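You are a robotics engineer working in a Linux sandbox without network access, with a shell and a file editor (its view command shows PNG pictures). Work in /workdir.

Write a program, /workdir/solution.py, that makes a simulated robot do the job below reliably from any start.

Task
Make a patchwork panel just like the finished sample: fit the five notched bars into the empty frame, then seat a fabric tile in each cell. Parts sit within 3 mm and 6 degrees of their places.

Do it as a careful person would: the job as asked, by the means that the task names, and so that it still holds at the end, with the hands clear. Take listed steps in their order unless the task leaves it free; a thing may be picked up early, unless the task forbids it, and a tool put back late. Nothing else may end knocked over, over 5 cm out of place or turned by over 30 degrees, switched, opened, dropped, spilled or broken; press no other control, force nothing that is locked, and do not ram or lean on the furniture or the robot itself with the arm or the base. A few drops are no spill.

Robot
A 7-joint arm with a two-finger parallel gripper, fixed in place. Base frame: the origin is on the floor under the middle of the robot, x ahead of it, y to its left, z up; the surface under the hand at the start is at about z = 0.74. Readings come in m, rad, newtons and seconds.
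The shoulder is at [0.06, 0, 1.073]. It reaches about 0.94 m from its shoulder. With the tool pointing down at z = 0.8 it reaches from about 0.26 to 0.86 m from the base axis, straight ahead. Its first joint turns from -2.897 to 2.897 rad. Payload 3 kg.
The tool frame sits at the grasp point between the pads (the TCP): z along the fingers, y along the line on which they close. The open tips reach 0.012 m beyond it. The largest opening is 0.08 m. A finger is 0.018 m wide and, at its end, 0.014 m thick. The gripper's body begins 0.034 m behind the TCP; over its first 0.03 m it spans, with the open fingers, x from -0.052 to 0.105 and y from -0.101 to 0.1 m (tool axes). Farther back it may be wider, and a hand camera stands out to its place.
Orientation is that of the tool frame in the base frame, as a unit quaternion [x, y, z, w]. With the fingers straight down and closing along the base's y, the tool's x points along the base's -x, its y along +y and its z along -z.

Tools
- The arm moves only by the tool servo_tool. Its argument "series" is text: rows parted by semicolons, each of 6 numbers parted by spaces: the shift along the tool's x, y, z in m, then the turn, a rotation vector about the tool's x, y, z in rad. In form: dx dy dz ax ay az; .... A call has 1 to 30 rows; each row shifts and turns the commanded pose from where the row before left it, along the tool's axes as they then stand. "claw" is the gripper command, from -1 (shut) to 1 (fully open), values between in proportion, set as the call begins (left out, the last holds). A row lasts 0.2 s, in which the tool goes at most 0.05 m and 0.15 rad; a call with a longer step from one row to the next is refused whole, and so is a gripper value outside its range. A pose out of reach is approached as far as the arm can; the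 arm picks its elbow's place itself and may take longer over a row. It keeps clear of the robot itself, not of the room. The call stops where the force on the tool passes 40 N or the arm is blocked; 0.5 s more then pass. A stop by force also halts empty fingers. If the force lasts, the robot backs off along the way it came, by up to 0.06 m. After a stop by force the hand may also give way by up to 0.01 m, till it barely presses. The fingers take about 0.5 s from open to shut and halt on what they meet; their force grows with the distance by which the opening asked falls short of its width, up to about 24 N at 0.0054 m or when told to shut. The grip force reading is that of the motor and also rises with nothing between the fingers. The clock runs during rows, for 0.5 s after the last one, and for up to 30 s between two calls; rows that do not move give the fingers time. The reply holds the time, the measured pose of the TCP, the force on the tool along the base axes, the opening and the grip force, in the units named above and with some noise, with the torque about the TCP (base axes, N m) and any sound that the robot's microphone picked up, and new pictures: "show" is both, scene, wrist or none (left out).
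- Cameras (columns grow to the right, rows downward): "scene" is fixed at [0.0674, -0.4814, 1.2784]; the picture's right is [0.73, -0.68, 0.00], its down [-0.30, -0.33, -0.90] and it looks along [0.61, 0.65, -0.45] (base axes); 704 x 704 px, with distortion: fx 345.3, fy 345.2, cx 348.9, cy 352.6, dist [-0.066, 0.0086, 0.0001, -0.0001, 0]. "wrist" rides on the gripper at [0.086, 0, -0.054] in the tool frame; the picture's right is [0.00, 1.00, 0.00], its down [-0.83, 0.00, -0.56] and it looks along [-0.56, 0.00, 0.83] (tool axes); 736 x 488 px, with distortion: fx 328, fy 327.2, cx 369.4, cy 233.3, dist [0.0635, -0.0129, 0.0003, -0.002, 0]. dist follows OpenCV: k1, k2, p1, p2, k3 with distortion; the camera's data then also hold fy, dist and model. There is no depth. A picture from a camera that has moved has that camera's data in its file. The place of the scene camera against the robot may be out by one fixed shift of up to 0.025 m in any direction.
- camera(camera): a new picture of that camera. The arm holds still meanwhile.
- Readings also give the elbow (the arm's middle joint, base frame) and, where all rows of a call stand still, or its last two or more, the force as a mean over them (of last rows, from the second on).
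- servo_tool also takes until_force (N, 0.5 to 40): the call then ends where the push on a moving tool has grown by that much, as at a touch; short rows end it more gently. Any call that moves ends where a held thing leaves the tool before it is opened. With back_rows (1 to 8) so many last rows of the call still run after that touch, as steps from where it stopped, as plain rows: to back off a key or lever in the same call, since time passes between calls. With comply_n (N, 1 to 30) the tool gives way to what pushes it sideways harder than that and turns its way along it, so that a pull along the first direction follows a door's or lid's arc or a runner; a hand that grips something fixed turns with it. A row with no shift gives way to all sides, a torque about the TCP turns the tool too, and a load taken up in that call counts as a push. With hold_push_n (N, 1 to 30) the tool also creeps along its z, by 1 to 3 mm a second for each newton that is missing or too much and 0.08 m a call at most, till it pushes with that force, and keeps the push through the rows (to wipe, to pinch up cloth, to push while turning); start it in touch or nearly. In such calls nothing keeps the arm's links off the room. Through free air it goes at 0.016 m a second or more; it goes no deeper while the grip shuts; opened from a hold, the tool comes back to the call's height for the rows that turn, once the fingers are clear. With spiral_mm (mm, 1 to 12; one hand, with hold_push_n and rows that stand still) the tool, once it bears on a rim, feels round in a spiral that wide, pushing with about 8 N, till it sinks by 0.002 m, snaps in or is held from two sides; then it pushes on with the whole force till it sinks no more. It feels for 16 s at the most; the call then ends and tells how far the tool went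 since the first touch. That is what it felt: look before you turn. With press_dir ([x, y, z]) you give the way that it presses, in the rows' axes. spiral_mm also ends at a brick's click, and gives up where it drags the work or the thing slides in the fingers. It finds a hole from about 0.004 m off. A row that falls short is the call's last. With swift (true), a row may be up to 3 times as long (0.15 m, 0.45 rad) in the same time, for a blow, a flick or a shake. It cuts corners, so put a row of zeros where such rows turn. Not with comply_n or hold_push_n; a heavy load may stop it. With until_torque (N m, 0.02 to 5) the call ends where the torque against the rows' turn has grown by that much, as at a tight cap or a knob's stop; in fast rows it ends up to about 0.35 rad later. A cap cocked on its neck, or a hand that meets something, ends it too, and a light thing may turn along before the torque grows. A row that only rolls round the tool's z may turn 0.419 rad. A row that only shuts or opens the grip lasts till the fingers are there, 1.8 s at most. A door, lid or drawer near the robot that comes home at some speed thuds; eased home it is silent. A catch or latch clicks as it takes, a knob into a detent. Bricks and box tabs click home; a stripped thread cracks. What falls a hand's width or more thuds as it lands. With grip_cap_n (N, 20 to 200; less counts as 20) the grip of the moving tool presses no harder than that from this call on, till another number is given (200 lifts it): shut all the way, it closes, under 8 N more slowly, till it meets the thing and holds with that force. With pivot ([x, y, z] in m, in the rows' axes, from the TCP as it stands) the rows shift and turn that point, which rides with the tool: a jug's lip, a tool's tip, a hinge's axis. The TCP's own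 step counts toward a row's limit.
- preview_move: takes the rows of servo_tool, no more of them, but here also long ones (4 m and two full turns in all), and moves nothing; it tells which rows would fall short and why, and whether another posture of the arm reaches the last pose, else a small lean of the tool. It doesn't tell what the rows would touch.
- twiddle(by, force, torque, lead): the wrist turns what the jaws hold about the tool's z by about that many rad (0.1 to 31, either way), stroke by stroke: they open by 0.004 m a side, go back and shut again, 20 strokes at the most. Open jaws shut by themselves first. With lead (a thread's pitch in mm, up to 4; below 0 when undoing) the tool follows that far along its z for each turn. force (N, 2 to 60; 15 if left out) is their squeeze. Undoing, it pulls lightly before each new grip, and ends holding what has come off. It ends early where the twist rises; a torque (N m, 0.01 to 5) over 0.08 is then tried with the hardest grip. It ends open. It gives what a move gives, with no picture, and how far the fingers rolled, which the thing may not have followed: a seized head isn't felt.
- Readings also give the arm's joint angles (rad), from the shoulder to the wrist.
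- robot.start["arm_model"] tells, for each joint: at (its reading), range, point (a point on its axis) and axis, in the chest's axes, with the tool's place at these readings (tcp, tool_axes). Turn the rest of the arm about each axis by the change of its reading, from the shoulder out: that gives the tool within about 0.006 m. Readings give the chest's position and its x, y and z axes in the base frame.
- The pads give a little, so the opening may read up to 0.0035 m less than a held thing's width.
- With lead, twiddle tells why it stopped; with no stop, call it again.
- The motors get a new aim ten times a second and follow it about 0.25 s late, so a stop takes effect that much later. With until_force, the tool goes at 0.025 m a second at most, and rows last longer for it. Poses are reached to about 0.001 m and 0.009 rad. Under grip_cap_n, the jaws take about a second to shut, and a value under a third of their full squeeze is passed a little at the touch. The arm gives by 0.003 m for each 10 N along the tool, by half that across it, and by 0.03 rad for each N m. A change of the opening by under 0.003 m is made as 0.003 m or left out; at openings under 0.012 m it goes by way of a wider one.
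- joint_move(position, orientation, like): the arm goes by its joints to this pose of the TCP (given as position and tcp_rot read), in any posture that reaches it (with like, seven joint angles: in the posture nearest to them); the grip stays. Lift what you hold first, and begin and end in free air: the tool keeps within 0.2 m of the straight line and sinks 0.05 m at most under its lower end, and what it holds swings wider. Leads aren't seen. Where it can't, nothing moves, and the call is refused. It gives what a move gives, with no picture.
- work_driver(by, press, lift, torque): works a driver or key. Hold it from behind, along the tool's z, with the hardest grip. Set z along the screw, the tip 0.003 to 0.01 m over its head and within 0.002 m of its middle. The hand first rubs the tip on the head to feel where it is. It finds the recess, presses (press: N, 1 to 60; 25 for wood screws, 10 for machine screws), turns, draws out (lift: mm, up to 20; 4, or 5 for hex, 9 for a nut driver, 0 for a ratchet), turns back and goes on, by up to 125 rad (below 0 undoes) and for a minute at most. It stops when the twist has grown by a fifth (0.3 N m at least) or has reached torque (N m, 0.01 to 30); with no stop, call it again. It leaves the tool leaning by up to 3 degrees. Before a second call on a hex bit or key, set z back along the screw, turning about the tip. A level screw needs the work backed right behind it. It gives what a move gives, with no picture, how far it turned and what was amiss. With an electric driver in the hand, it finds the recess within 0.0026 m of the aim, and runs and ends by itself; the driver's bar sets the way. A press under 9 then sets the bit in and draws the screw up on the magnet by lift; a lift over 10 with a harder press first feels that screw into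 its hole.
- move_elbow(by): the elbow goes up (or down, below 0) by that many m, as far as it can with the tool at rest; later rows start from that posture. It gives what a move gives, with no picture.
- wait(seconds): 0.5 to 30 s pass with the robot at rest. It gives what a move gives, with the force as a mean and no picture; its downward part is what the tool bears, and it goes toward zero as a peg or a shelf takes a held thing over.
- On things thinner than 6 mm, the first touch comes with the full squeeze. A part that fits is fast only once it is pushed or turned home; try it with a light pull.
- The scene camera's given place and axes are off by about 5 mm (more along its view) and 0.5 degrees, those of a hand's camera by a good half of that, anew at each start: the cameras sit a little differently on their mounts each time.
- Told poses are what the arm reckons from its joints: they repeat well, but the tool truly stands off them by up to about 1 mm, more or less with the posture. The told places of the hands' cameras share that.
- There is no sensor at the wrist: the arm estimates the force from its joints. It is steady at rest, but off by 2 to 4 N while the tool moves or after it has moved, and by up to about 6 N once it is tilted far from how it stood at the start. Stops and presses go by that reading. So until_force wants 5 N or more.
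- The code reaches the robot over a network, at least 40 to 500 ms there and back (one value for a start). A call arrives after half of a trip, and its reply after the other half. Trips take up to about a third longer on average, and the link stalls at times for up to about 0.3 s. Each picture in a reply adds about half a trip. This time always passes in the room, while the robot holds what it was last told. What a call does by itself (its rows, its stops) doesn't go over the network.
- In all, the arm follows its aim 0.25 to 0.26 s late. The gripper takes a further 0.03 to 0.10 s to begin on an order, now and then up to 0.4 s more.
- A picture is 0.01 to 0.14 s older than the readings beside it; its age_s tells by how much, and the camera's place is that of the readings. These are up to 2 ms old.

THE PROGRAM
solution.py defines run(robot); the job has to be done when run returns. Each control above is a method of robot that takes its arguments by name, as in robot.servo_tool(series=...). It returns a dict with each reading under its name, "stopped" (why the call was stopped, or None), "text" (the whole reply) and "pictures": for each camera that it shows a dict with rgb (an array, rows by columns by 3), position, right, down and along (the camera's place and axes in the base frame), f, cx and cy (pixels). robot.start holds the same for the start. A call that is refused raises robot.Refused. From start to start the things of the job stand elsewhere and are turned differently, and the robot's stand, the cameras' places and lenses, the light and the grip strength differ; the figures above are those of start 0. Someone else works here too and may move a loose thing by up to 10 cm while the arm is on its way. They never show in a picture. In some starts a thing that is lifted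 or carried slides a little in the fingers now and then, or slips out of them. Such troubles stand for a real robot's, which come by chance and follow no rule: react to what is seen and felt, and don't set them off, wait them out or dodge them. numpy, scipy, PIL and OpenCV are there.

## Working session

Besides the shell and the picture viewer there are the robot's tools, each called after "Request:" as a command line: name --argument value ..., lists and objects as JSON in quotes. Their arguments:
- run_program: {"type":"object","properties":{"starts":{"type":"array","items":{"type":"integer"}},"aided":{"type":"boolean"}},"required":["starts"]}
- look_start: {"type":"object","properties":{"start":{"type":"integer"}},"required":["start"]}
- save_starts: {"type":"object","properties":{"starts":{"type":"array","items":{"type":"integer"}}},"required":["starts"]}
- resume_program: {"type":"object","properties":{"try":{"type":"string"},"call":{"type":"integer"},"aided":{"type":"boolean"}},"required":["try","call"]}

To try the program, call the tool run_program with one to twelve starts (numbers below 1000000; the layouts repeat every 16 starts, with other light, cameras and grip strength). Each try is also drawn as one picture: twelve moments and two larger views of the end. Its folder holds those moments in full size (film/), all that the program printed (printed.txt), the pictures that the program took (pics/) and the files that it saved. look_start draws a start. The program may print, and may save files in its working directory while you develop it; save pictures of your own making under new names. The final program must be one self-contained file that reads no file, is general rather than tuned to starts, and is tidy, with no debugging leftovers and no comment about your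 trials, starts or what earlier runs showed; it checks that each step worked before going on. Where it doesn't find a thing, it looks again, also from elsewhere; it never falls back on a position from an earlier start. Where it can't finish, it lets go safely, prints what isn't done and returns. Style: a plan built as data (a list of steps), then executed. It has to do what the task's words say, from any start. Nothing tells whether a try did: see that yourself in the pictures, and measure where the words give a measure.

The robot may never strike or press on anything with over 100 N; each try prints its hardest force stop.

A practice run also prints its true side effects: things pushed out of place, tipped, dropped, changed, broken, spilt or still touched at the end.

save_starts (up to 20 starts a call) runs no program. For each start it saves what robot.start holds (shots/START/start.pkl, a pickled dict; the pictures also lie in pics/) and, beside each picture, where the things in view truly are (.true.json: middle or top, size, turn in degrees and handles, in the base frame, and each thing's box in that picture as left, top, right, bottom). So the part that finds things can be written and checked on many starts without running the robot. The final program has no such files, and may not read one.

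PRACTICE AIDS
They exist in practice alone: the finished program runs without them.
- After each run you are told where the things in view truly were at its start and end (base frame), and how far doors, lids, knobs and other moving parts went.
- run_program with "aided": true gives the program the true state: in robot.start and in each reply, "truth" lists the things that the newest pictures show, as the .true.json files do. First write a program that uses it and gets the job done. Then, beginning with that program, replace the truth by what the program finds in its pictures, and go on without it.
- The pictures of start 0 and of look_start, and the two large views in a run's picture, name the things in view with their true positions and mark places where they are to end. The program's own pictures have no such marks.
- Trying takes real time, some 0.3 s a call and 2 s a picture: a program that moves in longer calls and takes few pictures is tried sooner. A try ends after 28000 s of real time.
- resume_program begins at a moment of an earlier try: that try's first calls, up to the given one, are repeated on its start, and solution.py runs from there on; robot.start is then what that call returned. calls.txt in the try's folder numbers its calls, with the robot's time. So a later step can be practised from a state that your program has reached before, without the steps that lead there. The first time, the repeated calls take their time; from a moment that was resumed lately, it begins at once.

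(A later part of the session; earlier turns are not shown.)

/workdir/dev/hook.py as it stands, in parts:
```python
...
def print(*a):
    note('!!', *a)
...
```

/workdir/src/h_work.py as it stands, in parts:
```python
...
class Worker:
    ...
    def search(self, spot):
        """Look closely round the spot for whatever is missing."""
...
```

```bash
cd /workdir && cat src/h_work.py
```

```text
# ---------------------------------------------------------------------- work

# Poses that show the sample and the whole table: radius, bearing, height, turn, lean.
SURVEY = [(0.47, 38, 1.01, 0, 26), (0.47, 2, 1.01, 0, 26), (0.55, 2, 1.07, 0, -22), (0.47, -34, 1.01, 0, 26),
          (0.67, -32, 1.01, 180, 30), (0.67, -10, 1.01, 180, 30), (0.67, 14, 1.01, 180, 30), (0.67, 38, 1.01, 180, 30)]
# Heights of a part over its seat: just above the lattice, and safely between its walls.
MOUTH, ENTERED = BAR_HEIGHT + 0.003, BAR_HEIGHT - 0.005
PROUD = 0.003
MOVES = 8
BASELINE = 0.035
SEARCH_SPOTS = grid((0.42, 0.62, 0.82), np.linspace(-0.35, 0.53, 5))


class Worker:
    """The eye, the arm and what they know of the table."""

    def __init__(self, robot):
        self.robot, self.arm, self.eye, self.scene = robot, Arm(robot), Eye(robot.start), Scene()
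        self.held, self.grip, self.held_is_sure = None, None, False
        self.stock = Counter(("easel", "frame"))

    @property
    def frame(self):
        frames = self.scene.all_of("frame")
        if not frames:
            raise Trouble("the frame is not in sight")
        return frames[0]

    def obstacles(self, *left_out):
        return boxes_of(self.scene.besides(*left_out))

    def carried(self):
        load = [self.held.shape.boxes.moved(self.held.pose)] if self.held else []
        return Boxes.joined([hand_boxes(self.arm.width), *load])

    def travel(self, goal):
        self.arm.travel(goal, self.carried(), self.obstacles(), STEADY if self.held else FAST)

    def effort(self, goal, start=None):
        start = self.arm.aim if start is None else start
        change = to_polar(goal) - to_polar(start)
        return abs(change[1] + change[3]) + np.linalg.norm(goal[:3, 3] - start[:3, 3]) / 0.3

    # ---- looking

    def picture(self):
        """Take a picture; a held part is measured in it, and then screened off."""
        self.arm.servo([np.zeros(6)], show="wrist")
        view = View(self.arm.reply, self.eye)
        if self.held:
            if not self.holding():
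                raise Trouble("the part has slipped out")
            self.held_is_sure = self.measure_held(view)
            view.fingers = Boxes.joined([view.fingers, self.held.shape.boxes.moved(self.held.pose).grown(0.001)])
        return view

    def survey(self):
        views = []
        for radius, bearing, z, turn, lean in SURVEY:
            self.travel(from_polar([radius, np.radians(bearing), z, np.radians(turn), np.radians(lean), 0]))
            views.append(self.picture())
        return views

    def lookouts(self, point, height):
        """Free poses from which the camera, this far above the point, looks down on it."""
        obstacles = self.obstacles()
        for yaw, lean in itertools.product(np.radians(np.arange(0, 360, 30)), np.radians([15, 30])):
            tool = hand_pose(point, yaw, lean)
            camera = tool @ self.eye.mount
            sight = camera[:3, :3] @ (0, -0.1, 1)
            tool[:3, 3] += point + sight * height / sight[2] - camera[:3, 3]
            if reachable(tool, 0.02) and clearance([tool], self.carried(), obstacles) > 0.02:
                yield tool

    def calibrate(self, views):
        """Look at the frame from all round, to learn how the camera sits on the hand."""
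        tools = sorted(self.lookouts(self.frame.pose[:3, 3], 0.19), key=lambda tool: -to_polar(tool)[3])
        views = self.scene.facing(self.frame, views)
        for index in np.linspace(0, len(tools) - 1, min(4, len(tools))).round().astype(int):
            self.travel(tools[index])
            views.append(self.picture())
        calibrate_mount(self.eye, self.frame, views, self.obstacles(self.frame))
        return views

    def explore(self):
        """Find everything on the table."""
        views = self.survey()
        self.eye.learn_tint(views)
        self.scene.bodies.clear()
        for kind in ("easel", "frame"):
            if not self.scene.discover(kind, views):
                raise Trouble(f"the {kind} was not found")
        views = list(dict.fromkeys(views + self.calibrate(views)))
        self.scene.bodies.clear()
        self.scene.update(views)

    def read_sample(self):
        """Returns {(column, row): (kind of tile, its seat in the frame)}."""
        easel, pattern = self.scene.all_of("easel")[0], {}
        for distance, aside in ((0.27, 0), (0.33, 0.05), (0.33, -0.05)):
            self.travel(easel.pose @ hand_pose((0.09 - distance, aside, 0.24), 0, -np.radians(25)))
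            view = self.picture()
            fit_pose(easel, view, NOTHING, ANYWHERE / 2, 0.012)
            panel = easel.pose @ PANEL_ON_EASEL
            for cell in itertools.product(range(COLUMNS), range(ROWS)):
                kind, matrix = read_tile(panel @ cell_pose(*cell), [view])
                if kind:
                    pattern.setdefault(cell, (kind, inverse(panel) @ matrix))
            if len(pattern) == COLUMNS * ROWS:
                return pattern
        raise Trouble("the sample could not be read")

    def scan(self, spot):
        """Pictures of the spot from above: one, and four from a little way round it."""
        shifts = [pose(shift) for shift in np.array([(0, 0, 0), (1, 0, 0), (0, 1, 0), (-1, 0, 0), (0, -1, 0)]) * BASELINE]
        for tool in sorted(self.lookouts(np.r_[spot, TABLE_Z], 0.23), key=self.effort):
            tools = [shift @ tool for shift in shifts]
            if all(map(reachable, tools)) and clearance(tools, self.carried(), self.obstacles()) > 0.02:
                views = []
                for stop in tools:
                    self.travel(stop)
                    views.append(self.picture())
                return views
        return []

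    def missing(self):
        return self.stock - Counter(body.kind for body in self.scene.bodies)

    def search(self, spot):
        """Look closely round the spot for whatever is missing."""
        views = self.scan(spot)
        if views:
            self.scene.revise(views[:1])
            points = relief(views, spot)
            for kind in self.missing().elements():
                if kind in PART_KINDS and self.scene.all_of("frame"):
                    self.scene.add_any_part(kind, points, views)
            self.scene.add_upright_parts(views[:1])

    def take_stock(self):
        """While anything is missing, look for it: where it was last seen, then all over the table."""
        spots = [self.scene.last_seen[kind] for kind in self.missing() if kind in self.scene.last_seen]
        for spot in spots:
            if self.missing():
                self.search(spot)
        if self.missing():
            self.scene.update(self.survey())
        for spot in sorted(SEARCH_SPOTS, key=lambda spot: sum(np.linalg.norm(spot - other) for other in spots)):
            if self.missing():
                self.search(spot)

    def measure_held(self, view):
        """Find where the part sits in the fingers now: it may have slid or tipped."""
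        part, others = self.held, self.obstacles()
        axes, start = abs(part.pose[:3, :3].T), part.pose
        leeway = np.r_[axes @ (0.005, 0.001, 0.002), axes @ (0.004, 0.05, 0.01)]
        best = (refine_pose(part, [view], others, leeway), part.pose)
        trials = []
        for slide, tip in grid((0, -0.008, 0.008), (0, -0.1, 0.1, -0.2, 0.2, -0.35, 0.35, -0.5, 0.5)):
            if best[0] > 0.8 or (trials and trials[0][1] > 0.85):
                break
            part.pose = twist_pose(np.array([slide, 0, 0, 0, tip, 0])) @ start
            evidence = search_pose(part, [view], others, np.r_[axes @ (0.005, 0.001, 0.006), axes @ (0, 0.06, 0)])
            trials.append((evidence, refine_pose(part, [view], others, leeway), part.pose))
        found = max(trials, key=lambda trial: trial[0] * trial[1], default=(0, 0, start))
        share, matrix = found[1:] if found[1] > best[0] + 0.15 else best
        part.pose = matrix if share > 0.55 else start
        return share > 0.55

    def measure_frame(self, view):
        frame = Body("frame", self.frame.pose)
        if fit_pose(frame, view, self.obstacles(self.frame), NEAR_TABLE, shift=0.004, turn=0.02) < 0.5:
            self.scene.forget(self.frame)
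            raise Trouble("the frame is not where it was")
        self.scene.set_frame(levelled(frame.pose, TABLE_Z))
        return frame.pose

    def sight(self, seat):
        """Measure the held part and the frame in one picture; returns the part's pose and its seat's."""
        view = self.picture()
        if not self.held_is_sure:
            raise Trouble("the part cannot be made out in the fingers")
        return self.held.pose_in(view), self.measure_frame(view) @ seat

    # ---- handling

    def holding(self):
        return self.held is not None and self.arm.opening == 0 and self.arm.width > 0.4 * self.grip.width

    def pick(self, part, grip):
        """Take the part and lift it."""
        arm = self.arm
        self.travel(raised(part.pose @ grip.before, HOVER + 0.01))
        arm.set_opening(grip.opening)
        view = self.picture()
        if not self.scene.measure(part, view):
            self.scene.forget(part)
            raise Trouble("the part is not where it was")
        self.scene.update([view], part)
        if part not in self.scene.bodies or shortfall(part, grip, self.obstacles(part)) > 0.001:
            raise Trouble("there is no room for the fingers")
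        arm.move(raised(part.pose @ grip.before, 0.024), rest=1)
        arm.settle(raised(part.pose @ grip.before, 0.024))
        if arm.follow([raised(arm.aim, -0.024)], SLOW, until_force=10):
            arm.set_opening(0)
        if arm.opening or not 0.75 * grip.width < arm.width < max(1.42 * grip.width, BAR_HEIGHT):
            arm.set_opening(grip.opening)
            arm.move(raised(arm.aim, HOVER), pace=SLOW)
            self.scene.forget(part)
            raise Trouble("the fingers did not close on the part")
        part.pose, part.held, self.held, self.grip = inverse(grip.after), True, part, grip
        arm.move(raised(arm.aim, 0.012), pace=SLOW)
        arm.move(raised(arm.aim, HOVER - 0.012), pace=STEADY)
        self.picture()

    def let_go(self, opening):
        """Open the fingers and rise clear of the part; returns it."""
        part, self.held = self.held, None
        part.pose, part.held = self.arm.tool @ part.pose, False
        self.arm.set_opening(opening)
        self.arm.move(raised(self.arm.aim, 0.012), pace=SLOW)
        self.arm.move(raised(self.arm.aim, HOVER), pace=STEADY)
        return part

    def spread(self):
        return min(self.arm.width + 0.016, FULL_OPENING)

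    def parking_places(self, rest, obstacles):
        """Free places within easy reach for the held part to lie like this, the handiest first."""
        part = self.held
        heading = yaw_of(self.arm.aim @ part.pose @ inverse(rest))
        places = [flat_pose(x, y, TABLE_Z, heading + turn) @ rest
                  for x, y, turn in grid(np.arange(0.36, 0.8, 0.025), np.arange(-0.42, 0.43, 0.025), np.radians(range(0, 360, 30)))
                  if 0.36 < np.hypot(x - SHOULDER[0], y) < 0.72]
        for place in sorted(places, key=lambda place: self.effort(place @ inverse(part.pose))):
            if self.can_park(place, obstacles):
                yield place

    def can_park(self, place, obstacles):
        """Whether there is room for the part and the hand, now and when the part is to be righted."""
        part, tool = Body(self.held.kind, place), place @ inverse(self.held.pose)
        boxes, in_reach = boxes_of([part]), [reachable(place @ grip.before) for grip in righting_grips(part)]
        return (boxes.lattice()[..., 0].min() > 0.3 and reachable(tool) and boxes.gaps(obstacles).min(initial=1) > 0.028
                and hand_boxes(self.spread()).moved(tool).gaps(obstacles).min(initial=1) > 0.008
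                and sum(in_reach) >= min(len(in_reach), 2))

    def park(self, keep_free=NOTHING, leans=()):
        """Set the held part down on a free spot of the table."""
        part, arm = self.held, self.arm
        rest = resting_pose(part, arm.aim, leans)
        for _ in range(3):
            place = next(self.parking_places(rest, Boxes.joined([self.obstacles(), keep_free])), None)
            if place is None:
                break
            self.travel(raised(place @ inverse(part.pose), HOVER))
            self.scene.update([self.picture()])
            if self.can_park(place, self.obstacles()):
                tool = place @ inverse(part.pose)
                arm.move(raised(tool, 0.015 if self.held_is_sure else 0.035), pace=STEADY)
                arm.lower(tool[2, 3] - 0.002, 6)
                self.let_go(self.spread()).pose = place
                if part.is_astray or not self.held_is_sure:
                    self.scene.forget(part)
                    self.take_stock()
                return
        raise Trouble("there is no free spot for the part")

    def tumble(self):
        """Tip the held tile over as far as the hand can lean, and set it down to fall on its next face."""
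        self.park(leans=np.radians(range(66, 30, -2)))

    def stand_up(self, cradle):
        """Roll the held bar a quarter turn in strokes; a slot of the rack holds it while the hand goes back."""
        def has_rolled():
            return abs(arm.width - width) > 0.004

        arm, hand, width = self.arm, cradle_hand(self.grip), self.arm.width
        level = cradle @ hand
        self.travel(raised(level, HOVER))
        for angle in STROKE * np.arange(1, 6):
            tool = cradle @ pose((0, 0.002 * np.sin(2 * angle), 0)) @ rolled(STROKE) @ hand
            arm.move(raised(level, 0.012), raised(tool, 0.012), pace=STEADY)
            arm.lower(tool[2, 3] - 0.003, 5)
            if has_rolled():
                arm.move(raised(tool, 0.012), raised(level, 0.012), pace=STEADY)
                arm.lower(level[2, 3] - 0.003, 5)
                break
            arm.set_opening(CRADLE_OPENING)
            arm.move(level, pace=STEADY, rest=1)
            arm.set_opening(0)
            if has_rolled():
                break
        self.scene.forget(self.let_go(CRADLE_OPENING))
        self.take_stock()

    def way_in(self, part, seat):
        """The best grip and turn of the seat by which the part can be fitted from where it lies, if any."""
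        obstacles = self.obstacles(part)
        for grips in fitting_grips(part):
            ways = []
            for grip, turn in itertools.product(grips, symmetries(part.kind)):
                start, end = part.pose @ grip.before, self.frame.pose @ seat @ turn @ grip.after
                if reachable(end) and not shortfall(part, grip, obstacles):
                    height = release_height(part, end, obstacles)
                    if height < BAR_HEIGHT - 0.0025:
                        ways.append((500 * height + self.effort(start) + self.effort(end, start), grip, seat @ turn))
            if ways:
                return min(ways, key=lambda way: way[0])[1:]
        return None

    def loose_parts(self, *left_out):
        return [body for body in self.scene.besides(*left_out) if body.kind in PART_KINDS and body.seat is None]

    def move_aside(self, part, keep_free=NOTHING):
        """Bring the part to a free spot; returns False if there is no way to take it."""
        grip = fetching_grip(part, self.obstacles(part))
        if grip:
            self.pick(part, grip)
            self.park(keep_free)
        return grip is not None

    def make_room(self, part):
        """Move a loose part that keeps the fingers from this one; returns False if that is not what hinders them."""
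        loose = self.loose_parts(part)
        grip = fetching_grip(part, self.obstacles(part, *loose))
        return any(self.move_aside(body, hand_boxes(grip.opening).moved(part.pose @ grip.before).grown(0.03))
                   for body in loose if grip and shortfall(part, grip, boxes_of([body])))

    def turn_up(self, part):
        """Do the next thing toward righting an overturned part; returns False if there is none."""
        grips = [grip for grip in righting_grips(part) if not shortfall(part, grip, self.obstacles(part))]
        if grips and not part.is_bar:
            self.pick(part, grips[0])
            self.tumble()
            return True
        loose, options = self.loose_parts(part), []
        for grip, rack in itertools.product(grips, self.scene.all_of("rack")):
            for cradle, space in cradles(rack, part, grip, self.obstacles(part, *loose)):
                options.append(([body for body in loose if boxes_of([body]).gaps(space).min() < 0.002], grip, cradle, space))
        for in_the_way, grip, cradle, space in sorted(options, key=lambda option: len(option[0])):
            if not in_the_way:
                self.pick(part, grip)
                self.stand_up(cradle)
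            if not in_the_way or self.move_aside(in_the_way[0], space):
                return True
        return False

    def line_up(self, seat):
        """Bring the held part to just above its seat."""
        arm = self.arm
        for gain in (1, 0.7, 0.6, 0.5):
            actual, wanted = self.sight(seat)
            aside, heights = misfit(self.held, actual, raised(wanted, MOUTH))
            if aside < 0.0006 and abs(heights).max() < 0.002:
                break
            step = pose_twist(inverse(actual) @ raised(wanted, MOUTH))
            arm.move(arm.aim @ self.held.pose @ twist_pose(gain * step) @ inverse(self.held.pose), pace=SLOW, until_force=10)

    def insert(self, seat):
        """Lower the held part into its seat as far as the fingers can follow, and let go."""
        part, arm = self.held, self.arm
        self.travel(raised(self.frame.pose @ seat @ inverse(part.pose), HOVER - FRAME_FLOOR))
        for force in (10, 10, 13, 16):
            self.line_up(seat)
            above, tool = arm.aim, self.frame.pose @ seat @ inverse(part.pose)
            height = release_height(part, tool, self.obstacles())
            arm.lower(tool[2, 3] + height, force)
            if arm.tool[2, 3] - tool[2, 3] < max(height + 0.0012, ENTERED) or not self.holding():
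                self.let_go(release_opening(part)).seat = seat
                self.scene.set_frame(self.frame.pose)
                return
            arm.move(above, pace=SLOW)
        raise Trouble("the part does not go in")

    def press(self, part):
        """Press the part home with the shut fingers, rubbing if need be, and feel that it is level."""
        arm, top = self.arm, BAR_HEIGHT if part.is_bar else TILE_HEIGHT
        tool = hand_pose(part.pose[:3, 3] + (top + FINGER_TIP) * UP, yaw_of(arm.aim @ DOWN))
        arm.set_opening(0)
        arm.move(raised(tool, 0.02), pace=STEADY)
        arm.follow([raised(tool, -0.005)], TOUCH, until_force=9)
        if arm.tool[2, 3] - tool[2, 3] > PROUD:
            arm.lower(tool[2, 3] - 0.005, 9)
        if arm.tool[2, 3] - tool[2, 3] > PROUD:
            circle = [arm.aim @ pose((0.002 * np.cos(angle), 0.002 * np.sin(angle), 0)) for angle in np.arange(0, 12.6, 0.7)]
            arm.follow([*circle, arm.aim], SLOW, hold_push_n=8)
        proud = arm.tool[2, 3] - tool[2, 3]
        arm.aim = arm.tool
        arm.move(raised(tool, HOVER), pace=STEADY)
        if abs(proud) > PROUD:
            self.scene.forget(part)
            raise Trouble(f"the part is not seated: it is {proud * 1000:.0f} mm off in height")

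    def recover(self):
        """After trouble: find whatever has gone astray, and get the hand free."""
        if self.held and not self.holding():
            part, self.held = self.held, None
            part.pose = self.arm.tool @ part.pose
            self.scene.forget(part)
        self.arm.rise(self.carried(), self.obstacles())
        self.take_stock()
        if self.held:
            self.park()

    def next_part(self, kind):
        """A part that lies on top of something comes first, then the handiest one of this kind."""
        on_top = [part for part in self.loose_parts()
                  if part.is_astray and (part.pose @ next(footings(part))[0])[2, 3] > TABLE_Z + 0.0025]
        parts = on_top or [part for part in self.loose_parts() if part.kind == kind]
        if not parts:
            raise Trouble("no such part is in sight")
        return min(parts, key=lambda part: (part.is_astray, np.hypot(*(part.xy - SHOULDER[:2]))))

    def claim(self, part, kind, seat, slack):
        """Take a part that has fallen into its own seat as placed; returns whether it has."""
        for turn in symmetries(kind):
            aside, heights = misfit(part, part.pose, self.frame.pose @ seat @ turn)
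            if part.kind == kind and aside < slack and heights.mean() < slack:
                part.seat, part.is_astray = seat @ turn, False
                self.scene.set_frame(self.frame.pose)
        return part.seat is not None

    def fit(self, kind, seat):
        """Put a part of this kind into this seat of the frame."""
        for _ in range(MOVES):
            part = self.next_part(kind)
            if self.claim(part, kind, seat, PROUD):
                return self.press(part)
            way = None if part.is_astray else self.way_in(part, seat)
            if way:
                self.pick(part, way[0])
                self.insert(way[1])
                return self.press(part)
            if not (self.turn_up(part) or self.move_aside(part) or self.make_room(part)):
                if self.claim(part, kind, seat, BAR_HEIGHT):
                    return self.press(part)
                self.scene.forget(part)
                raise Trouble("the part cannot be taken where it lies")
        raise Trouble("the part cannot be brought to its seat")

    def is_filled(self, seat):
        return any(body.seat is not None and np.allclose(body.seat[:3, 3], seat[:3, 3]) for body in self.scene.bodies)

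    def inspect(self):
        """Look down on the panel, and forget each tile that no view shows in its cell the right way round."""
        doubtful = [tile for tile in self.scene.all_of(*TILE_KINDS) if tile.seat is not None]
        for tool in sorted(self.lookouts(self.frame.pose[:3, 3], 0.26), key=self.effort)[:15:5]:
            if doubtful:
                self.travel(tool)
                view = self.picture()
                self.measure_frame(view)
                doubtful = [tile for tile in doubtful if not looks_right(tile, view, NOTHING)]
        for tile in doubtful:
            self.scene.forget(tile)

    def withdraw(self):
        """Put down whatever is held, and lift the hand clear."""
        try:
            if self.holding():
                self.park()
        except Trouble:
            self.arm.follow([raised(self.arm.aim, TABLE_Z - self.arm.aim[2, 3])], SLOW, until_force=8)
            self.arm.set_opening(self.spread())
        self.arm.follow([raised(self.arm.aim, max(TABLE_Z + 0.15 - self.arm.aim[2, 3], 0))], STEADY)
```

```bash
cd /workdir && cat src/i_plan.py src/g_grips.py
```

```text
# ---------------------------------------------------------------------- plan

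Step = namedtuple("Step", "name kind seat")
ATTEMPTS, ROUNDS = 12, 3


def make_plan(pattern):
    """Long bars, short bars across them, then the tiles, in an order that leaves the fingers room."""
    plan = [Step(f"long bar {n}", "long", flat_pose(0, y, FRAME_FLOOR))
            for n, y in enumerate(lattice_lines(ROWS), 1)]
    plan += [Step(f"short bar {n}", "short", flat_pose(x, 0, FRAME_FLOOR, QUARTER))
             for n, x in enumerate(lattice_lines(COLUMNS), 1)]
    for column, row in sorted(pattern, key=lambda cell: (cell[1] % 2, cell[0] % 2)):
        kind, seat = pattern[column, row]
        plan.append(Step(f"{kind} tile in row {row + 1}, column {column + 1}", kind, seat))
    return plan


def persist(worker, name, action, *arguments):
    """Do the action, and after any trouble set things straight and try again."""
    for attempt in range(ATTEMPTS):
        try:
            if attempt:
                worker.recover()
            return action(*arguments)
        except (Trouble, worker.robot.Refused) as trouble:
            print(f"{name}: {trouble}")
    raise Trouble(f"gave up on {name}")


def still_to_do(worker, plan):
    return [step for step in plan if not worker.is_filled(step.seat)]


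def execute(worker, plan):
    """Carry out the steps, check the panel, and go over again what the check finds wanting."""
    worker.stock.update(step.kind for step in plan)
    for _ in range(ROUNDS):
        persist(worker, "counting the parts", worker.take_stock)
        for step in still_to_do(worker, plan):
            persist(worker, step.name, worker.fit, step.kind, step.seat)
        persist(worker, "checking the panel", worker.inspect)
        if not still_to_do(worker, plan):
            return
    raise Trouble("the panel does not match the sample")


def run(robot):
    worker, plan = Worker(robot), []
    try:
        persist(worker, "finding the parts", worker.explore)
        plan = make_plan(persist(worker, "reading the sample", worker.read_sample))
        execute(worker, plan)
        print("The panel is finished.")
    except Trouble as trouble:
        undone = ", ".join(step.name for step in still_to_do(worker, plan)) if plan else "the whole panel"
        print(f"Stopped: {trouble}. Not done: {undone or 'the last check'}.")
        worker.withdraw()
# --------------------------------------------------------------------- grips

# A way to take a part: the tool's pose seen from the part before and after the jaws close
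# (they may draw the part in and turn it), how far they open, and the width that they meet.
Grip = namedtuple("Grip", "before after opening width")
HOVER = 0.05
# Rolling a bar upright: the turn of one stroke, the TCP over the bar's axis, and how far the fingers open.
STROKE, CRADLE_GRIP, CRADLE_OPENING = np.radians(30), 0.008 * UP, 0.024


def release_opening(part):
    return part.size[1] + (0.01 if part.is_bar else 0.0055)


def turns(count):
    return [flat_pose(0, 0, 0, 2 * np.pi * k / count) for k in range(count)]


def symmetries(kind):
    """The turns after which a part looks as before."""
    return turns(2 if kind in BAR_LENGTH else 1 if kind == "two-colour" else 4)


def fitting_grips(part):
    """Upright grips by which the part can go straight into the frame, the safest first."""
    places = {"long": [(0, 0, 0.015)], "short": [(-0.005, 0, 0.015)]}.get(part.kind, [(0, 0, 0.02), (0, 0, 0.0265)])
    for place, room in itertools.product(places, (0.016, 0.008)):
        hands = [turn @ hand_pose(place, 0) for turn in turns(2 if part.is_bar else 4)]
        yield [Grip(hand, hand, part.size[1] + room, part.size[1]) for hand in hands]


def righting_grips(part):
    """Grips by which an overturned part can be brought a quarter turn nearer to upright."""
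    for footing, size in footings(part):
        top = footing[2, :3]
        if part.is_bar:
            hand = footing @ hand_pose(UP * (size[2] + 0.0058), 0)
        else:
            hand = footing @ hand_pose(UP * size[2] / 2, 0, np.radians(-23)) @ pose(-0.005 * UP)
        if top[2] < 0.5 and (part.is_bar or top[0] + top[2] < -0.5):
            yield Grip(hand, hand, size[1] + 0.016, size[1])


def cradle_hand(grip):
    """The tool's pose over a cradle, turned so that a stroke brings the bar's top upward."""
    return hand_pose(CRADLE_GRIP, np.pi * (grip.after[2, 1] < -0.5))


def cradles(rack, bar, grip, obstacles):
    """Poses in the rack's slots for the axis of a bar that is to be rolled, each with the space that this takes."""
    hand = hand_boxes(CRADLE_OPENING)
    load = Boxes.joined([hand, bar.shape.boxes.moved(inverse(grip.after))])
    for slot, turn in itertools.product(range(-2, 3), turns(2)):
        cradle = rack.pose @ flat_pose(0, slot * RACK_PITCH, RAIL_TOP + 0.004) @ turn
        tools = [cradle @ rolled(angle) @ cradle_hand(grip) for angle in (0, STROKE)]
        if all(map(reachable, tools)) and clearance([raised(tool, 0.005) for tool in tools], hand, obstacles) > 0.001:
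            yield cradle, Boxes.joined([load.moved(tool) for tool in tools])


def free_grip(part, footing, size, options):
    """The grip with these options (each from -1 to 1), and how far its fingers reach down the part's sides."""
    limits = (size[0] / 2 - 0.011, 0.026, 0.6 * size[2], 0.009, 0.85, 0.9, 0.5)
    place, drag, lift, pinch, swing, lean, roll = options * limits
    opening = min(size[1] + 0.016 - pinch + 0.04 * abs(swing) + 2 * abs(drag), FULL_OPENING)
    tips = 0.0016 + lift + 0.009 * abs(np.sin(lean)) + (opening / 2 + 0.014) * abs(np.sin(roll))
    height, stays_askew = (tips + size[2]) / 2, not part.is_bar
    shaft = pose(UP * ((height - tips) / np.cos(lean) / np.cos(roll) - FINGER_TIP))
    before = hand_pose((place - drag * np.sin(swing), drag * np.cos(swing), height), swing, lean, roll)
    after = hand_pose((place, 0, height), stays_askew * swing, lean, stays_askew * roll)
    bite = size[2] - tips - (size[1] / 2 + abs(drag)) * abs(np.sin(roll))
    return Grip(footing @ before @ shaft, footing @ after @ shaft, opening, size[1]), bite


def shortfall(part, grip, obstacles):
    """How much reach or room is lacking for the open fingers, and for the part to follow them as they close."""
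    tool = part.pose @ grip.before
    if not reachable(tool):
        return 0.05
    between = Boxes.spanning([(-0.009, 0.009, -grip.opening / 2, grip.opening / 2, 0, FINGER_TIP)])
    margins = [finger_boxes(grip.opening).moved(grip.before).gaps(part.shape.boxes).min() - 0.002,
               clearance([tool, raised(tool, 0.025)], Boxes.joined([hand_boxes(grip.opening), between]), obstacles) - 0.0015]
    shift = tool @ inverse(grip.after) - part.pose
    rest, *sweep = (part.shape.boxes.moved(part.pose + share * shift) for share in np.linspace(0, 1, 5))
    margins.append(Boxes.joined(sweep).gaps(obstacles).min(initial=1) - rest.gaps(obstacles).min(initial=0) + 0.0015)
    return -np.minimum(margins, 0).sum()


def fetching_grip(part, obstacles):
    """The least awkward grip for a part that lies far off, askew or hemmed in, or None."""
    def cost(options, footing, size):
        grip, bite = free_grip(part, footing, size, options)
        when_level = HAND.moved(inverse(footing) @ grip.after).lattice()[..., 2].min()
        lack = -np.minimum([bite - 0.28 * size[2], spare_reach(part.pose @ grip.before) - SPARE_REACH, when_level - 0.007], 0).sum()
        lack = lack + 0.05 if lack else shortfall(part, grip, obstacles)
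        return abs(options) @ (1, 0.7, 0.7, 0.3, 3, 0.8, 1.5) + 2000 * lack + 10 * (lack > 0)

    obstacles, found = obstacles.near(part.pose[:3, 3], 0.3), []
    for seed, (population, good_enough) in enumerate([(6, 2), (10, 3), *[(10, 10)] * 4]):
        for footing in footings(part):
            best = differential_evolution(cost, [(-1, 1), (-1, 1), (0, 1), (0, 1), *[(-1, 1)] * 3], footing,
                                          popsize=population, maxiter=8 * population, seed=seed, polish=False)
            found.append((best.fun, free_grip(part, *footing, best.x)[0]))
        least, grip = min(found, key=lambda item: item[0])
        if least < good_enough:
            return grip
    return None


def resting_pose(part, tool, leans):
    """How to set a held part down so that the hand stays off the table.

    Best with one of these leans of the hand, else flat on a lower face, else as it hangs.
    """
    tipped = [hand_pose((0, 0, 0), 0, lean) @ part.pose for lean in leans]
    flat = [inverse(next(footings(Body(part.kind, hand @ part.pose)))[0]) for hand in (tool, DOWN)]
    for matrix in (*tipped, *flat, DOWN @ part.pose):
        rest = raised(matrix, -part.shape.boxes.moved(matrix).lattice()[..., 2].min())
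        if HAND.moved(rest @ inverse(part.pose)).lattice()[..., 2].min() > 0.005:
            break
    return rest


def release_height(part, tool, obstacles):
    """How far above the tool's pose the fingers have room to open."""
    boxes = hand_boxes(release_opening(part))
    return next((height for height in np.arange(0, 0.03, 0.0005)
                 if clearance([raised(tool, height)], boxes, obstacles) > 0.0008), 0.03)
```

```bash
cd /workdir && cat src/f_arm.py src/e_table.py
```

```text
# ----------------------------------------------------------------------- arm

SHOULDER = np.array([0.06, 0.0, 1.073])
ARM_SPAN, WRIST_LENGTH, WRIST_OFFSET = 0.7194, 0.207, 0.088
TURN_RANGE = np.radians([-105, 198])
DOWN = pose(rotation=np.diag([-1.0, 1.0, -1.0]))
# Paces: the longest shift and turn in one row.
FAST, STEADY, SLOW, TOUCH = (0.045, 0.14), (0.021, 0.07), (0.004, 0.02), (0.002, 0.02)
FULL_OPENING, FINGER_TIP = 0.08, 0.012
MARGIN, SPARE_REACH = 0.013, 0.003


def hand_pose(position, yaw, lean=0.0, roll=0.0):
    """Fingers down and the camera looking toward yaw; a lean tips the fingers to the camera's side."""
    angles = np.stack(np.broadcast_arrays(yaw, lean, roll), -1)
    return pose(position, Rotation.from_euler("ZYX", angles).as_matrix()) @ DOWN


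def to_polar(tool):
    """Radius, bearing, height, turn against the bearing, lean and roll."""
    x, y = tool[:2, 3] - SHOULDER[:2]
    yaw, lean, roll = Rotation.from_matrix((tool @ DOWN)[:3, :3]).as_euler("ZYX")
    bearing, middle = np.arctan2(y, x), TURN_RANGE.mean()
    return np.array([np.hypot(x, y), bearing, tool[2, 3], wrap(yaw - bearing - middle) + middle, lean, roll])


def from_polar(polar):
    radius, bearing, z, turn, lean, roll = polar
    return hand_pose((SHOULDER[0] + radius * np.cos(bearing), radius * np.sin(bearing), z), bearing + turn, lean, roll)


def raised(matrix, height):
    return pose((0, 0, height)) @ matrix


def spare_reach(tool):
    """How much farther the arm could stretch with the hand turned like this."""
    along = tool[..., :3, 2]
    wrist = tool[..., :3, 3] - WRIST_LENGTH * along - SHOULDER
    return ARM_SPAN - np.hypot((wrist * along).sum(-1), np.linalg.norm(np.cross(wrist, along), axis=-1) - WRIST_OFFSET)


def reachable(tool, spare=SPARE_REACH):
    """Within the arm's span and the wrist's turn, and with the fingers not bent far back toward the robot."""
    if spare_reach(tool) < spare:
        return False
    radius, bearing, _, turn, _, _ = to_polar(tool)
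    outward = tool[:2, 2] @ (np.cos(bearing), np.sin(bearing))
    return radius > 0.2 and TURN_RANGE[0] < turn < TURN_RANGE[1] and outward > -0.55


def hand_boxes(opening):
    return Boxes.joined([finger_boxes(opening), HAND.grown(0.004)])


def clearance(tools, carried, obstacles):
    """The least gap between what rides on the tool and the obstacles or the table."""
    boxes = Boxes.joined([carried.moved(tool) for tool in tools])
    return min(boxes.lattice()[..., 2].min() - TABLE_Z, boxes.gaps(obstacles).min(initial=1))


class Arm:
    """Moves the tool through poses in the base frame and keeps the latest readings."""

    def __init__(self, robot):
        self.robot, self.reply = robot, robot.start
        self.aim = self.tool
        self.opening = self.width

    @property
    def tool(self):
        return tool_pose(self.reply)

    @property
    def width(self):
        return self.reply["gripper_width"]

    def servo(self, rows, **options):
        series = "; ".join(" ".join(f"{number:.6f}" for number in row) for row in rows)
        self.reply = self.robot.servo_tool(series=series, **options)
        return self.reply["stopped"] or "out of reach" in self.reply["text"]

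    def follow(self, goals, pace=FAST, rest=0, **options):
        """Go straight from pose to pose; returns False if the move was cut short."""
        poses = [self.aim]
        for goal in goals:
            start, step = poses[-1], pose_twist(inverse(poses[-1]) @ goal)
            count = int(np.ceil(max(np.linalg.norm(step[:3]) / pace[0], np.linalg.norm(step[3:]) / pace[1], 1e-9)))
            poses += [start @ twist_pose(step * (k + 1) / count) for k in range(count)]
        rows = [pose_twist(inverse(a) @ b) for a, b in zip(poses, poses[1:])] + [np.zeros(6)] * rest
        for first in range(0, len(rows), 30):
            if self.servo(rows[first:first + 30], **options):
                self.aim = self.tool
                return False
        self.aim = poses[-1]
        return True

    def move(self, *goals, pace=FAST, **options):
        """Like follow, but a stop is trouble, and the tool then backs off upward."""
        if not self.follow(goals, pace, **options):
            reason = self.reply["stopped"] or "out of reach"
            self.follow([raised(self.aim, 0.02)], STEADY)
            raise Trouble(f"the arm was stopped: {reason}")

    def settle(self, goal, shift=0.0007, turn=0.008):
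        """Trim the aim until the measured pose is near the goal."""
        for _ in range(3):
            error = pose_twist(inverse(self.tool) @ goal)
            if np.linalg.norm(error[:3]) < shift and np.linalg.norm(error[3:]) < turn:
                break
            self.move(self.aim @ twist_pose(error), pace=STEADY, rest=1)

    def lower(self, z, force):
        """Feel down toward this height; a touch counts only if the tool gets no farther after it."""
        for _ in range(3):
            before = self.tool[2, 3]
            if self.follow([raised(self.aim, z - before)], TOUCH, until_force=force) or self.tool[2, 3] > before - 0.0015:
                break

    def set_opening(self, opening):
        self.opening = opening
        self.servo([np.zeros(6)] * 2, claw=2 * opening / FULL_OPENING - 1)

    def rise(self, carried, obstacles):
        """Go straight up until what rides on the tool is clear of everything."""
        height = next((height for height in np.arange(0, 0.2, 0.005)
                       if clearance([raised(self.aim, height)], carried, obstacles) > MARGIN), 0)
        if height:
            self.move(raised(self.aim, height), pace=SLOW)

    def travel(self, goal, carried, obstacles, pace):
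        """Rise, cross above everything in the way, and come down on the goal."""
        self.rise(carried, obstacles)
        margin = min(clearance([goal], carried, obstacles) - 0.001, MARGIN)
        start, end = to_polar(self.aim), to_polar(goal)
        for lift, radius in itertools.product((0, 0.02, 0.05, 0.1, 0.17, 0.24), (0.9, 0.74, 0.62)):
            corners = np.array([start, start, end, end])
            corners[:, 2] = max(start[2], end[2], min(start[2], end[2]) + lift)
            corners[1:3, 0] = np.minimum(corners[1:3, 0], radius)
            route = []
            for a, b in zip(corners, corners[1:]):
                change = abs(b - a)
                count = np.ceil(max(np.hypot(change[0], change[1] * max(a[0], b[0])) / 0.04,
                                    (abs((b - a)[1] + (b - a)[3]) + change[4] + change[5]) / 0.13))
                route += [from_polar(polar) for polar in np.linspace(a, b, int(count), endpoint=False)]
            route.append(from_polar(corners[-1]))
            if min(map(spare_reach, route)) > 0.001 and clearance(route, carried, obstacles) > margin > 0:
                self.move(*route, goal, pace=pace, rest=1)
                if abs(self.reply["joint angles"][2]) > 0.5:
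                    self.reply = self.robot.move_elbow(by=0.3)
                    self.aim = self.tool
                return
        raise Trouble("no free way there")


# ------------------------------------------------------------ the work table

class Scene:
    """What stands on the table, kept up to date from each look at it."""

    def __init__(self):
        self.bodies, self.last_seen = [], {}

    def all_of(self, *kinds):
        return [body for body in self.bodies if body.kind in kinds]

    def besides(self, *bodies):
        return [body for body in self.bodies if body not in bodies]

    def forget(self, body):
        self.bodies.remove(body)
        self.last_seen[body.kind] = body.xy

    def update(self, views, *measured):
        self.revise(views, *measured)
        self.add_upright_parts(views)

    def revise(self, views, *measured):
        """Measure the known things again, forget those that have left, and find the large ones."""
        for body in self.besides(*measured):
            if body.seat is None and not body.held and not self.confirm(body, views):
                self.forget(body)
        for kind in ("easel", "frame", "rack"):
            if not self.all_of(kind):
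                if kind == "rack":
                    self.bodies = [body for body in self.bodies if not body.is_racked]
                self.discover(kind, views)
        for frame in self.all_of("frame"):
            self.set_frame(frame.pose)

    def add_upright_parts(self, views):
        for rack in self.all_of("rack"):
            for slot in range(-2, 3):
                self.read_slot(rack, slot, views)
        for kind in (*BAR_LENGTH, TILE_KINDS[0]):
            while self.discover(kind, views):
                pass

    def add_any_part(self, kind, points, views):
        """Add a part of this kind that shows in the relief, however it lies."""
        part = locate(kind, points, views, boxes_of(self.bodies))
        if part:
            in_rack = part.is_bar and any(abs(wrap(yaw_of(part.pose) - yaw_of(rack.pose), np.pi)) < 0.03 and
                                          np.linalg.norm(part.xy - rack.xy) < RACK_LENGTH / 2 for rack in self.all_of("rack"))
            footing = next(footings(part))[0]
            level = levelled(part.pose @ footing, TABLE_Z + in_rack * RACK_SEAT) @ inverse(footing)
            is_level = tilt_of(part.pose @ footing) < 0.2 and abs(misfit(part, part.pose, level)[1]).max() < 0.003
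            part.pose, part.is_astray = level if is_level else part.pose, not is_level or footing[2, 2] < 0.5
            self.bodies.append(part)

    def set_frame(self, matrix):
        """Move the frame, with the parts in it, to this pose; it looks the same from both ends."""
        placed = [body for body in self.bodies if body.seat is not None]
        if placed and abs(wrap(yaw_of(matrix @ placed[0].seat) - yaw_of(placed[0].pose))) > QUARTER:
            matrix = matrix @ flat_pose(0, 0, 0, np.pi)
        self.all_of("frame")[0].pose = matrix
        for body in placed:
            body.pose = matrix @ body.seat

    def facing(self, body, views, least=0.5):
        """The views that show much of the body from a useful side, the best one first."""
        points, rated = apply(body.pose, body.shape.point), []
        screens = boxes_of([easel for easel in self.all_of("easel") if easel is not body])
        for view in views:
            share = view.shows(points, screens).mean()
            if share > least and (body.kind == "easel" or view.faces(body.pose[:3, 3])):
                rated.append((np.linalg.norm(view.camera[:3, 3] - body.pose[:3, 3]) / share ** 2, view))
        return [view for _, view in sorted(rated, key=lambda item: item[0])]

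    def measure(self, body, view):
        """Fit the body to the picture; returns whether it is there."""
        others = [other for other in self.besides(body) if not other.held]
        if body.is_astray:
            trial = Body(body.kind, body.pose)
            search_pose(trial, [view], boxes_of(others), np.repeat([0.002, 0.02], 3))
            return refine_pose(trial, [view], boxes_of(others), np.repeat([0.002, 0.03], 3)) > 0.6
        for slide in (0, 0.04, -0.04, 0.08, -0.08) if body.is_bar else [0]:
            trial = Body(body.kind, body.pose @ pose((slide, 0, 0)))
            for along in (0.02, 0.012) if body.is_bar else [0.005]:
                search_pose(trial, [view], boxes_of(others), np.array([along, 0.005, 0, 0, 0, 0.05]))
            if (refine_pose(trial, [view], boxes_of(others), TEMPLATES[body.kind].leeway) > 0.6
                    and looks_right(trial, view, bounds_of(others))):
                body.pose = levelled(trial.pose, body.pose[2, 3])
                return True
        return False

    def confirm(self, body, views):
        """False if the pictures show that the body is not where it was."""
        if body.kind == "easel":
            return True
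        for view in self.facing(body, views, 0.9)[:1]:
            return self.measure(body, view)
        inside = body.shape.boxes.moved(body.pose).grown(-0.003).lattice(3).reshape(-1, 3)
        seen = np.concatenate([view.sample(view.materials(NOTHING), inside) for view in views])
        return np.sum(seen == TABLE) < 0.3 * np.sum(seen != HIDDEN) + 5

    def discover(self, kind, views):
        """Add the thing of this kind that best explains what is left in the pictures."""
        known = [body for body in self.bodies if not body.held and (kind != "frame" or body.seat is None)]
        template, screens = TEMPLATES[kind], bounds_of(known)
        accept = 0.92 if len(self.all_of(kind)) >= BAR_COUNT.get(kind, np.inf) else template.accept
        for _ in range(3):
            score, matrix = max((template.best_place(view, screens) for view in views), key=lambda found: found[0])
            if score < accept:
                break
            body, others = Body(kind, matrix), boxes_of(known)
            near, share = self.facing(body, views), 0.0
            for view in near[:3]:
                body.pose = matrix
                share = fit_pose(body, view, others, template.leeway, max(template.step, 0.008), template.yaws[1] - template.yaws[0])
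                if share > 0.5:
                    break
            if share > 0.5 and kind in TILE_KINDS:
                body.kind, body.pose = read_tile(body.pose, near[:2])
            if share > 0.5 and body.kind:
                body.pose = levelled(body.pose, TABLE_Z)
                self.bodies.append(body)
                return True
            screens = Boxes.joined([screens, bounds_of([Body(kind, matrix)])])
        return False

    def read_slot(self, rack, slot, views):
        """Tell from how far wood runs along a slot of the rack whether a new bar lies in it."""
        seat, views = rack.pose @ flat_pose(0, slot * RACK_PITCH, RACK_SEAT), self.facing(rack, views)
        if any(body.is_bar and not body.held and np.linalg.norm(body.xy - seat[:2, 3]) < RACK_PITCH / 2 for body in self.bodies):
            return
        outward, ends = np.arange(0.07, 0.15, 0.001), {}
        for view, side in itertools.product(views, (-1, 1)):
            seen = view.sample(view.materials(NOTHING), apply(seat, grid(side * outward, [0], [BAR_HEIGHT / 2])))
            beyond = np.argmax(~np.isin(seen, (WOOD, DARK, CREAM)))
            if seen[beyond] in (TABLE, OTHER):
                ends[side] = min(ends.get(side, 1), outward[beyond])
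        length = 2 * np.mean(list(ends.values())) if ends else 0
        if length > BAR_LENGTH["short"] - 0.004:
            bar = Body("long" if length > BAR_LENGTH["long"] - 0.01 else "short", seat)
            views, others = self.facing(bar, views)[:1], boxes_of(self.bodies)
            if views:
                search_pose(bar, views, others, np.array([0.015, 0.002, 0, 0, 0, 0]))
                if refine_pose(bar, views, others, ON_TABLE) > 0.5:
                    self.bodies.append(bar)
```

```bash
cd /workdir && cat dev/sum.sh dev/final.py dev/sub.py dev/hook.py
```

```text
#!/bin/bash
# dev/sum.sh RUNNUMBER [n]: troubles of each try
for d in /workdir/runs/$1_*; do echo "== $(basename $d) $(grep -c ' fit ' $d/trace.txt) fits, chaos $(grep -c CHAOS $d/trace.txt), astray $(grep -c 'astray True' $d/trace.txt), tumble $(grep -c ' tumble' $d/trace.txt), stand $(grep -c ' stand_up' $d/trace.txt), survey $(grep -c ' survey' $d/trace.txt), $(tail -1 $d/trace.txt)"; grep -E '!! ' $d/trace.txt | grep -v -E 'Traceback|chaos' | sed 's/; the commanded.*//; s/the arm was stopped: //; s/ tile in row /-/; s/, column /,/' | cut -c1-120 | head -${2:-6}; done
# python3 dev/final.py RUNNO : the last wrist picture of each try
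import sys; sys.path.insert(0,'dev')
from data import *
ims=[]
for d in sorted(glob.glob(f'runs/{sys.argv[1]}_*')):
    L=pickle.load(open(d+'/log.pkl','rb')); p=[r['pictures']['wrist']['rgb'] for n,k,r in L if 'wrist' in r.get('pictures',{})][-1]
    im=(255*(cv2.imdecode(np.frombuffer(p,'u1'),1)/255.)**.75).astype('u1')[:400,118:618].copy(); cv2.putText(im,d[5:],(5,20),0,.7,(0,255,0),2); ims.append(im)
tile_images(ims,min(4,len(ims)),sc=.75)
def sub(path, *pairs):
    s=open(path).read()
    for a,b in zip(pairs[::2],pairs[1::2]):
        assert s.count(a)==1,(path,a,s.count(a)); s=s.replace(a,b)
    open(path,'w').write(s)
def between(path, a, b, new):
    s=open(path).read(); i=s.index(a); j=s.index(b,i) if b else len(s)
    open(path,'w').write(s[:i]+new+s[j:])


# ---- development logging (not part of the final program)
import pickle as _pickle, traceback as _tb, time as _time
_run = run
_lines = []
_depth = [0]
def _show(m):
    return '[%.1f %.1f %.1f | %.0f %.0f %.0f]' % tuple(pose_twist(m) * 1000)
def _short(a):
    if isinstance(a, Body): return '%s(%.3f %.3f %.3f %.0f%s)' % (a.kind, *a.pose[:3, 3], np.degrees(yaw_of(a.pose)), ' tilt%.0f' % np.degrees(tilt_of(a.pose)) if tilt_of(a.pose) > .05 else '')
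    if isinstance(a, Grip): return 'grip(%s o%.0f ypr%s)' % (np.round(a.before[:3, 3] * 1000), a.opening * 1000, np.round(Rotation.from_matrix((a.before @ DOWN)[:3, :3]).as_euler('ZYX', degrees=True)))
    if isinstance(a, (str, bool, np.bool_)): return str(a)
    if isinstance(a, float): return '%.2f' % a
    return ''
def note(*a):
    _lines.append('%4d %s%s' % (len(LOG) - 1 if isinstance(LOG, list) else LOG.i, ' ' * _depth[0], ' '.join(map(str, a))))
    if ECHO: _print(_lines[-1])
ECHO = False
_print = print
def print(*a):
    note('!!', *a)
def _wrap(owner, name, after=None, before=True):
    f = owner[name] if isinstance(owner, dict) else getattr(owner, name, None)
    if f is None: return
    def g(*a, **k):
        if before: note(name, *filter(None, map(_short, a)))
        _depth[0] += 1
        try: r = f(*a, **k)
        finally: _depth[0] -= 1
        if after:
            t = after(r, *a)
            if t: note(name, '->', t)
        return r
    if isinstance(owner, dict): owner[name] = g
    else: setattr(owner, name, g)
for _n in ('fit', 'move_aside', 'make_room', 'pick', 'park', 'insert', 'let_go', 'recover', 'take_stock', 'survey', 'explore', 'inspect', 'search', 'tumble', 'stand_up', 'withdraw'): _wrap(Worker, _n)
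_wrap(Scene, 'forget'); _wrap(Scene, 'add_any_part', lambda r, s, *a: _short(s.bodies[-1]) + ' astray %s' % s.bodies[-1].is_astray)
_shares = []
_wrap(globals(), 'refine_pose', lambda r, *a: _shares.append((r, a[0])), False)
_wrap(Worker, 'sight', lambda r, w, *a: '%.2f %.2f %s hand %s F%s' % (_shares[-2][0], _shares[-1][0], _show(inverse(r[1]) @ r[0]), _show(inverse(w._took) @ w.held.pose), w.arm.reply['force']), False)
def _took(r, w, *a):
    if getattr(w, '_part', None) is not w.held or w._call != w._picks: w._took, w._part, w._call = w.held.pose, w.held, w._picks; return '%.2f w%.1f %s' % (_shares[-1][0], w.arm.width * 1000, _show(inverse(w._nominal) @ w.held.pose))
_wrap(Worker, 'measure_held', _took, False)
_pick = Worker.pick
def _pick2(w, part, grip):
    w._picks = getattr(w, '_picks', 0) + 1; w._nominal = inverse(grip.after)
    return _pick(w, part, grip)
Worker.pick = _pick2
_wrap(Worker, 'press'); _wrap(Arm, 'set_opening', lambda r, a, o: VERBOSE and '%.1f' % (a.width * 1000), False); VERBOSE = False
_wrap(Arm, 'lower', lambda r, a, z, f: '%.1f' % ((a.tool[2, 3] - z) * 1000), False)
_update = Scene.update
def _update2(s, views, *a):
    old = list(s.bodies); _update(s, views, *a)
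    gone, new = [b for b in old if b not in s.bodies], [b for b in s.bodies if b not in old]
    if gone or new: note('update gone', *map(_short, gone), 'new', *map(_short, new))
Scene.update = _update2
class _Logged:
    def __init__(s, robot):
        s._r = robot; s.start = robot.start; s.Refused = robot.Refused; s.log = [("start", {}, robot.start)]
    def __getattr__(s, name):
        def call(**k):
            try: r = getattr(s._r, name)(**k)
            except s._r.Refused as e:
                s.log.append((name, k, {"refused": str(e)})); raise
            s.log.append((name, k, r))
            if r['stopped']: note('STOP', r['stopped'].replace('the force on the tool changed by as much as was asked', 'touch').split(';')[0][:80], r['force'], r['gripper_width'])
            return r
        return call
def _pack(log):
    out = []
    for n, k, r in log:
        if r.get('pictures'):
            r = dict(r, pictures={c: dict(p, rgb=cv2.imencode('.png', np.asarray(p['rgb']), [cv2.IMWRITE_PNG_COMPRESSION, 1])[1].tobytes()) for c, p in r['pictures'].items()})
        out.append((n, k, r))
    return out
def run(robot):
    global LOG
    logged = _Logged(robot); LOG = logged.log; t0 = _time.process_time()
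    try: _run(logged)
    except Exception: print(_tb.format_exc()[-600:]); _print(_tb.format_exc()[-100:])
    finally:
        note('END clock', LOG[-1][2].get('clock'), 'cpu %.0f' % (_time.process_time() - t0))
        open('trace.txt', 'w').write('\n'.join(_lines) + '\n'); _pickle.dump(_pack(logged.log), open("log.pkl", "wb"))
```

```bash
cd /workdir && cat > /tmp/st.py <<'E'
import glob,re,collections
res=collections.defaultdict(list)
for f in sorted(glob.glob('runs/0[23]*/trace.txt')):
    L=open(f).read().split('\n'); kind=None; ins=False
    for l in L:
        m=re.search(r' fit (\S+)',l)
        if m: kind=m.group(1)
        if ' insert' in l: ins=True; lows=[]
        m=re.search(r'lower -> (\S+)',l)
        if m and ins: lows.append(float(m.group(1)))
        if ins and ('let_go' in l or '!!' in l):
            ins=False; res['bar' if kind in('long','short') else 'tile'].append(lows)
for k,v in res.items():
    print(k,len(v),'multi',sum(len(x)>1 for x in v))
    print([x for x in v if len(x)>1 or (x and x[0]>2)])
E
python3 /tmp/st.py
```

```text
bar 250 multi 7
[[14.0, 0.6], [9.1, 3.6], [6.7], [13.5, 0.4], [4.5], [7.8], [7.0], [6.4], [11.0, 2.5], [6.1], [8.5], [6.9], [9.4, 0.6], [7.6], [5.6], [13.6, 13.6, 0.1], [8.4], [13.4, 0.8], [7.5]]
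tile 397 multi 14
[[3.9, 0.6], [1.2, 1.0], [4.0, 4.0, -0.6], [3.3, -0.5], [4.4, 0.0], [3.3, -0.1], [1.5, 0.8], [7.7, 5.8], [4.2, -0.1], [5.9, 6.4, 6.2, -0.0], [4.3, 0.7], [8.2, 0.1], [4.0, 0.5], [3.5, -0.3]]
```

```bash
cd /workdir && cat > /tmp/st.py <<'E'
import glob,re,collections
for f in sorted(glob.glob('runs/0[23]*/trace.txt')):
    L=open(f).read().split('\n'); kind=None; ins=False
    for i,l in enumerate(L):
        m=re.search(r' fit (\S+)',l)
        if m: kind=m.group(1)
        if ' insert' in l: ins=True; lows=[]
        m=re.search(r'lower -> (\S+)',l)
        if m and ins: lows.append(float(m.group(1)))
        if ins and ('let_go' in l or '!!' in l):
            ins=False
            if kind in('long','short') and lows and lows[-1]>2:
                nxt=[x.strip()[:70] for x in L[i+1:i+7] if '!!' in x or 'lower' in x]
                s=[x for x in L[i-8:i] if 'sight' in x][-1]
                print(f[5:12],kind,lows,s.split('->')[1].split('hand')[0],nxt)
E
python3 /tmp/st.py
```

```text
020_sta short [9.1, 3.6]  1.00 0.72 [0.2 -0.1 17.4 | 4 -5 -4]  []
020_sta long [6.7]  0.95 0.89 [0.5 0.0 16.6 | 4 3 2]  ['52   lower -> 5.3']
021_sta long [4.5]  0.95 0.95 [0.1 -0.3 17.1 | 1 11 -1]  ['71   lower -> 10.6', '73 !! long bar 1: the part is not seated: it is 5 mm off in height']
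025_sta short [7.8]  1.00 0.79 [-0.2 -0.0 15.9 | 3 -2 3]  []
027_sta long [7.0]  1.00 0.95 [-0.0 -0.4 16.9 | -3 -3 -2]  ['109   lower -> 6.4']
027_sta long [6.4]  0.96 0.84 [-0.4 0.3 17.1 | -1 1 -2]  []
027_sta short [11.0, 2.5]  0.99 0.82 [0.0 1.0 16.5 | -0 -5 -10]  []
027_sta long [6.1]  0.98 0.96 [-0.2 0.2 16.8 | 1 4 2]  []
027_sta short [8.5]  1.00 0.84 [0.0 0.3 16.9 | 9 3 4]  []
027_sta short [6.9]  0.98 0.88 [-0.1 0.1 17.2 | 2 1 -2]  ['1445   lower -> 11.7', '1447 !! short bar 3: the part is not seated: it is 7 mm off in height']
029_sta short [7.6]  0.95 0.87 [0.2 0.1 16.6 | -2 -4 0]  []
029_sta long [5.6]  0.96 0.91 [0.4 0.1 17.2 | 3 -2 -4]  []
030_sta short [8.4]  1.00 0.83 [0.0 0.3 17.3 | -1 6 1]  []
031_sta long [7.5]  1.00 0.92 [0.3 0.2 16.5 | -1 -0 -5]  ['57   lower -> 13.0', '59 !! long bar 1: the part is not seated: it is 8 mm off in height']
```

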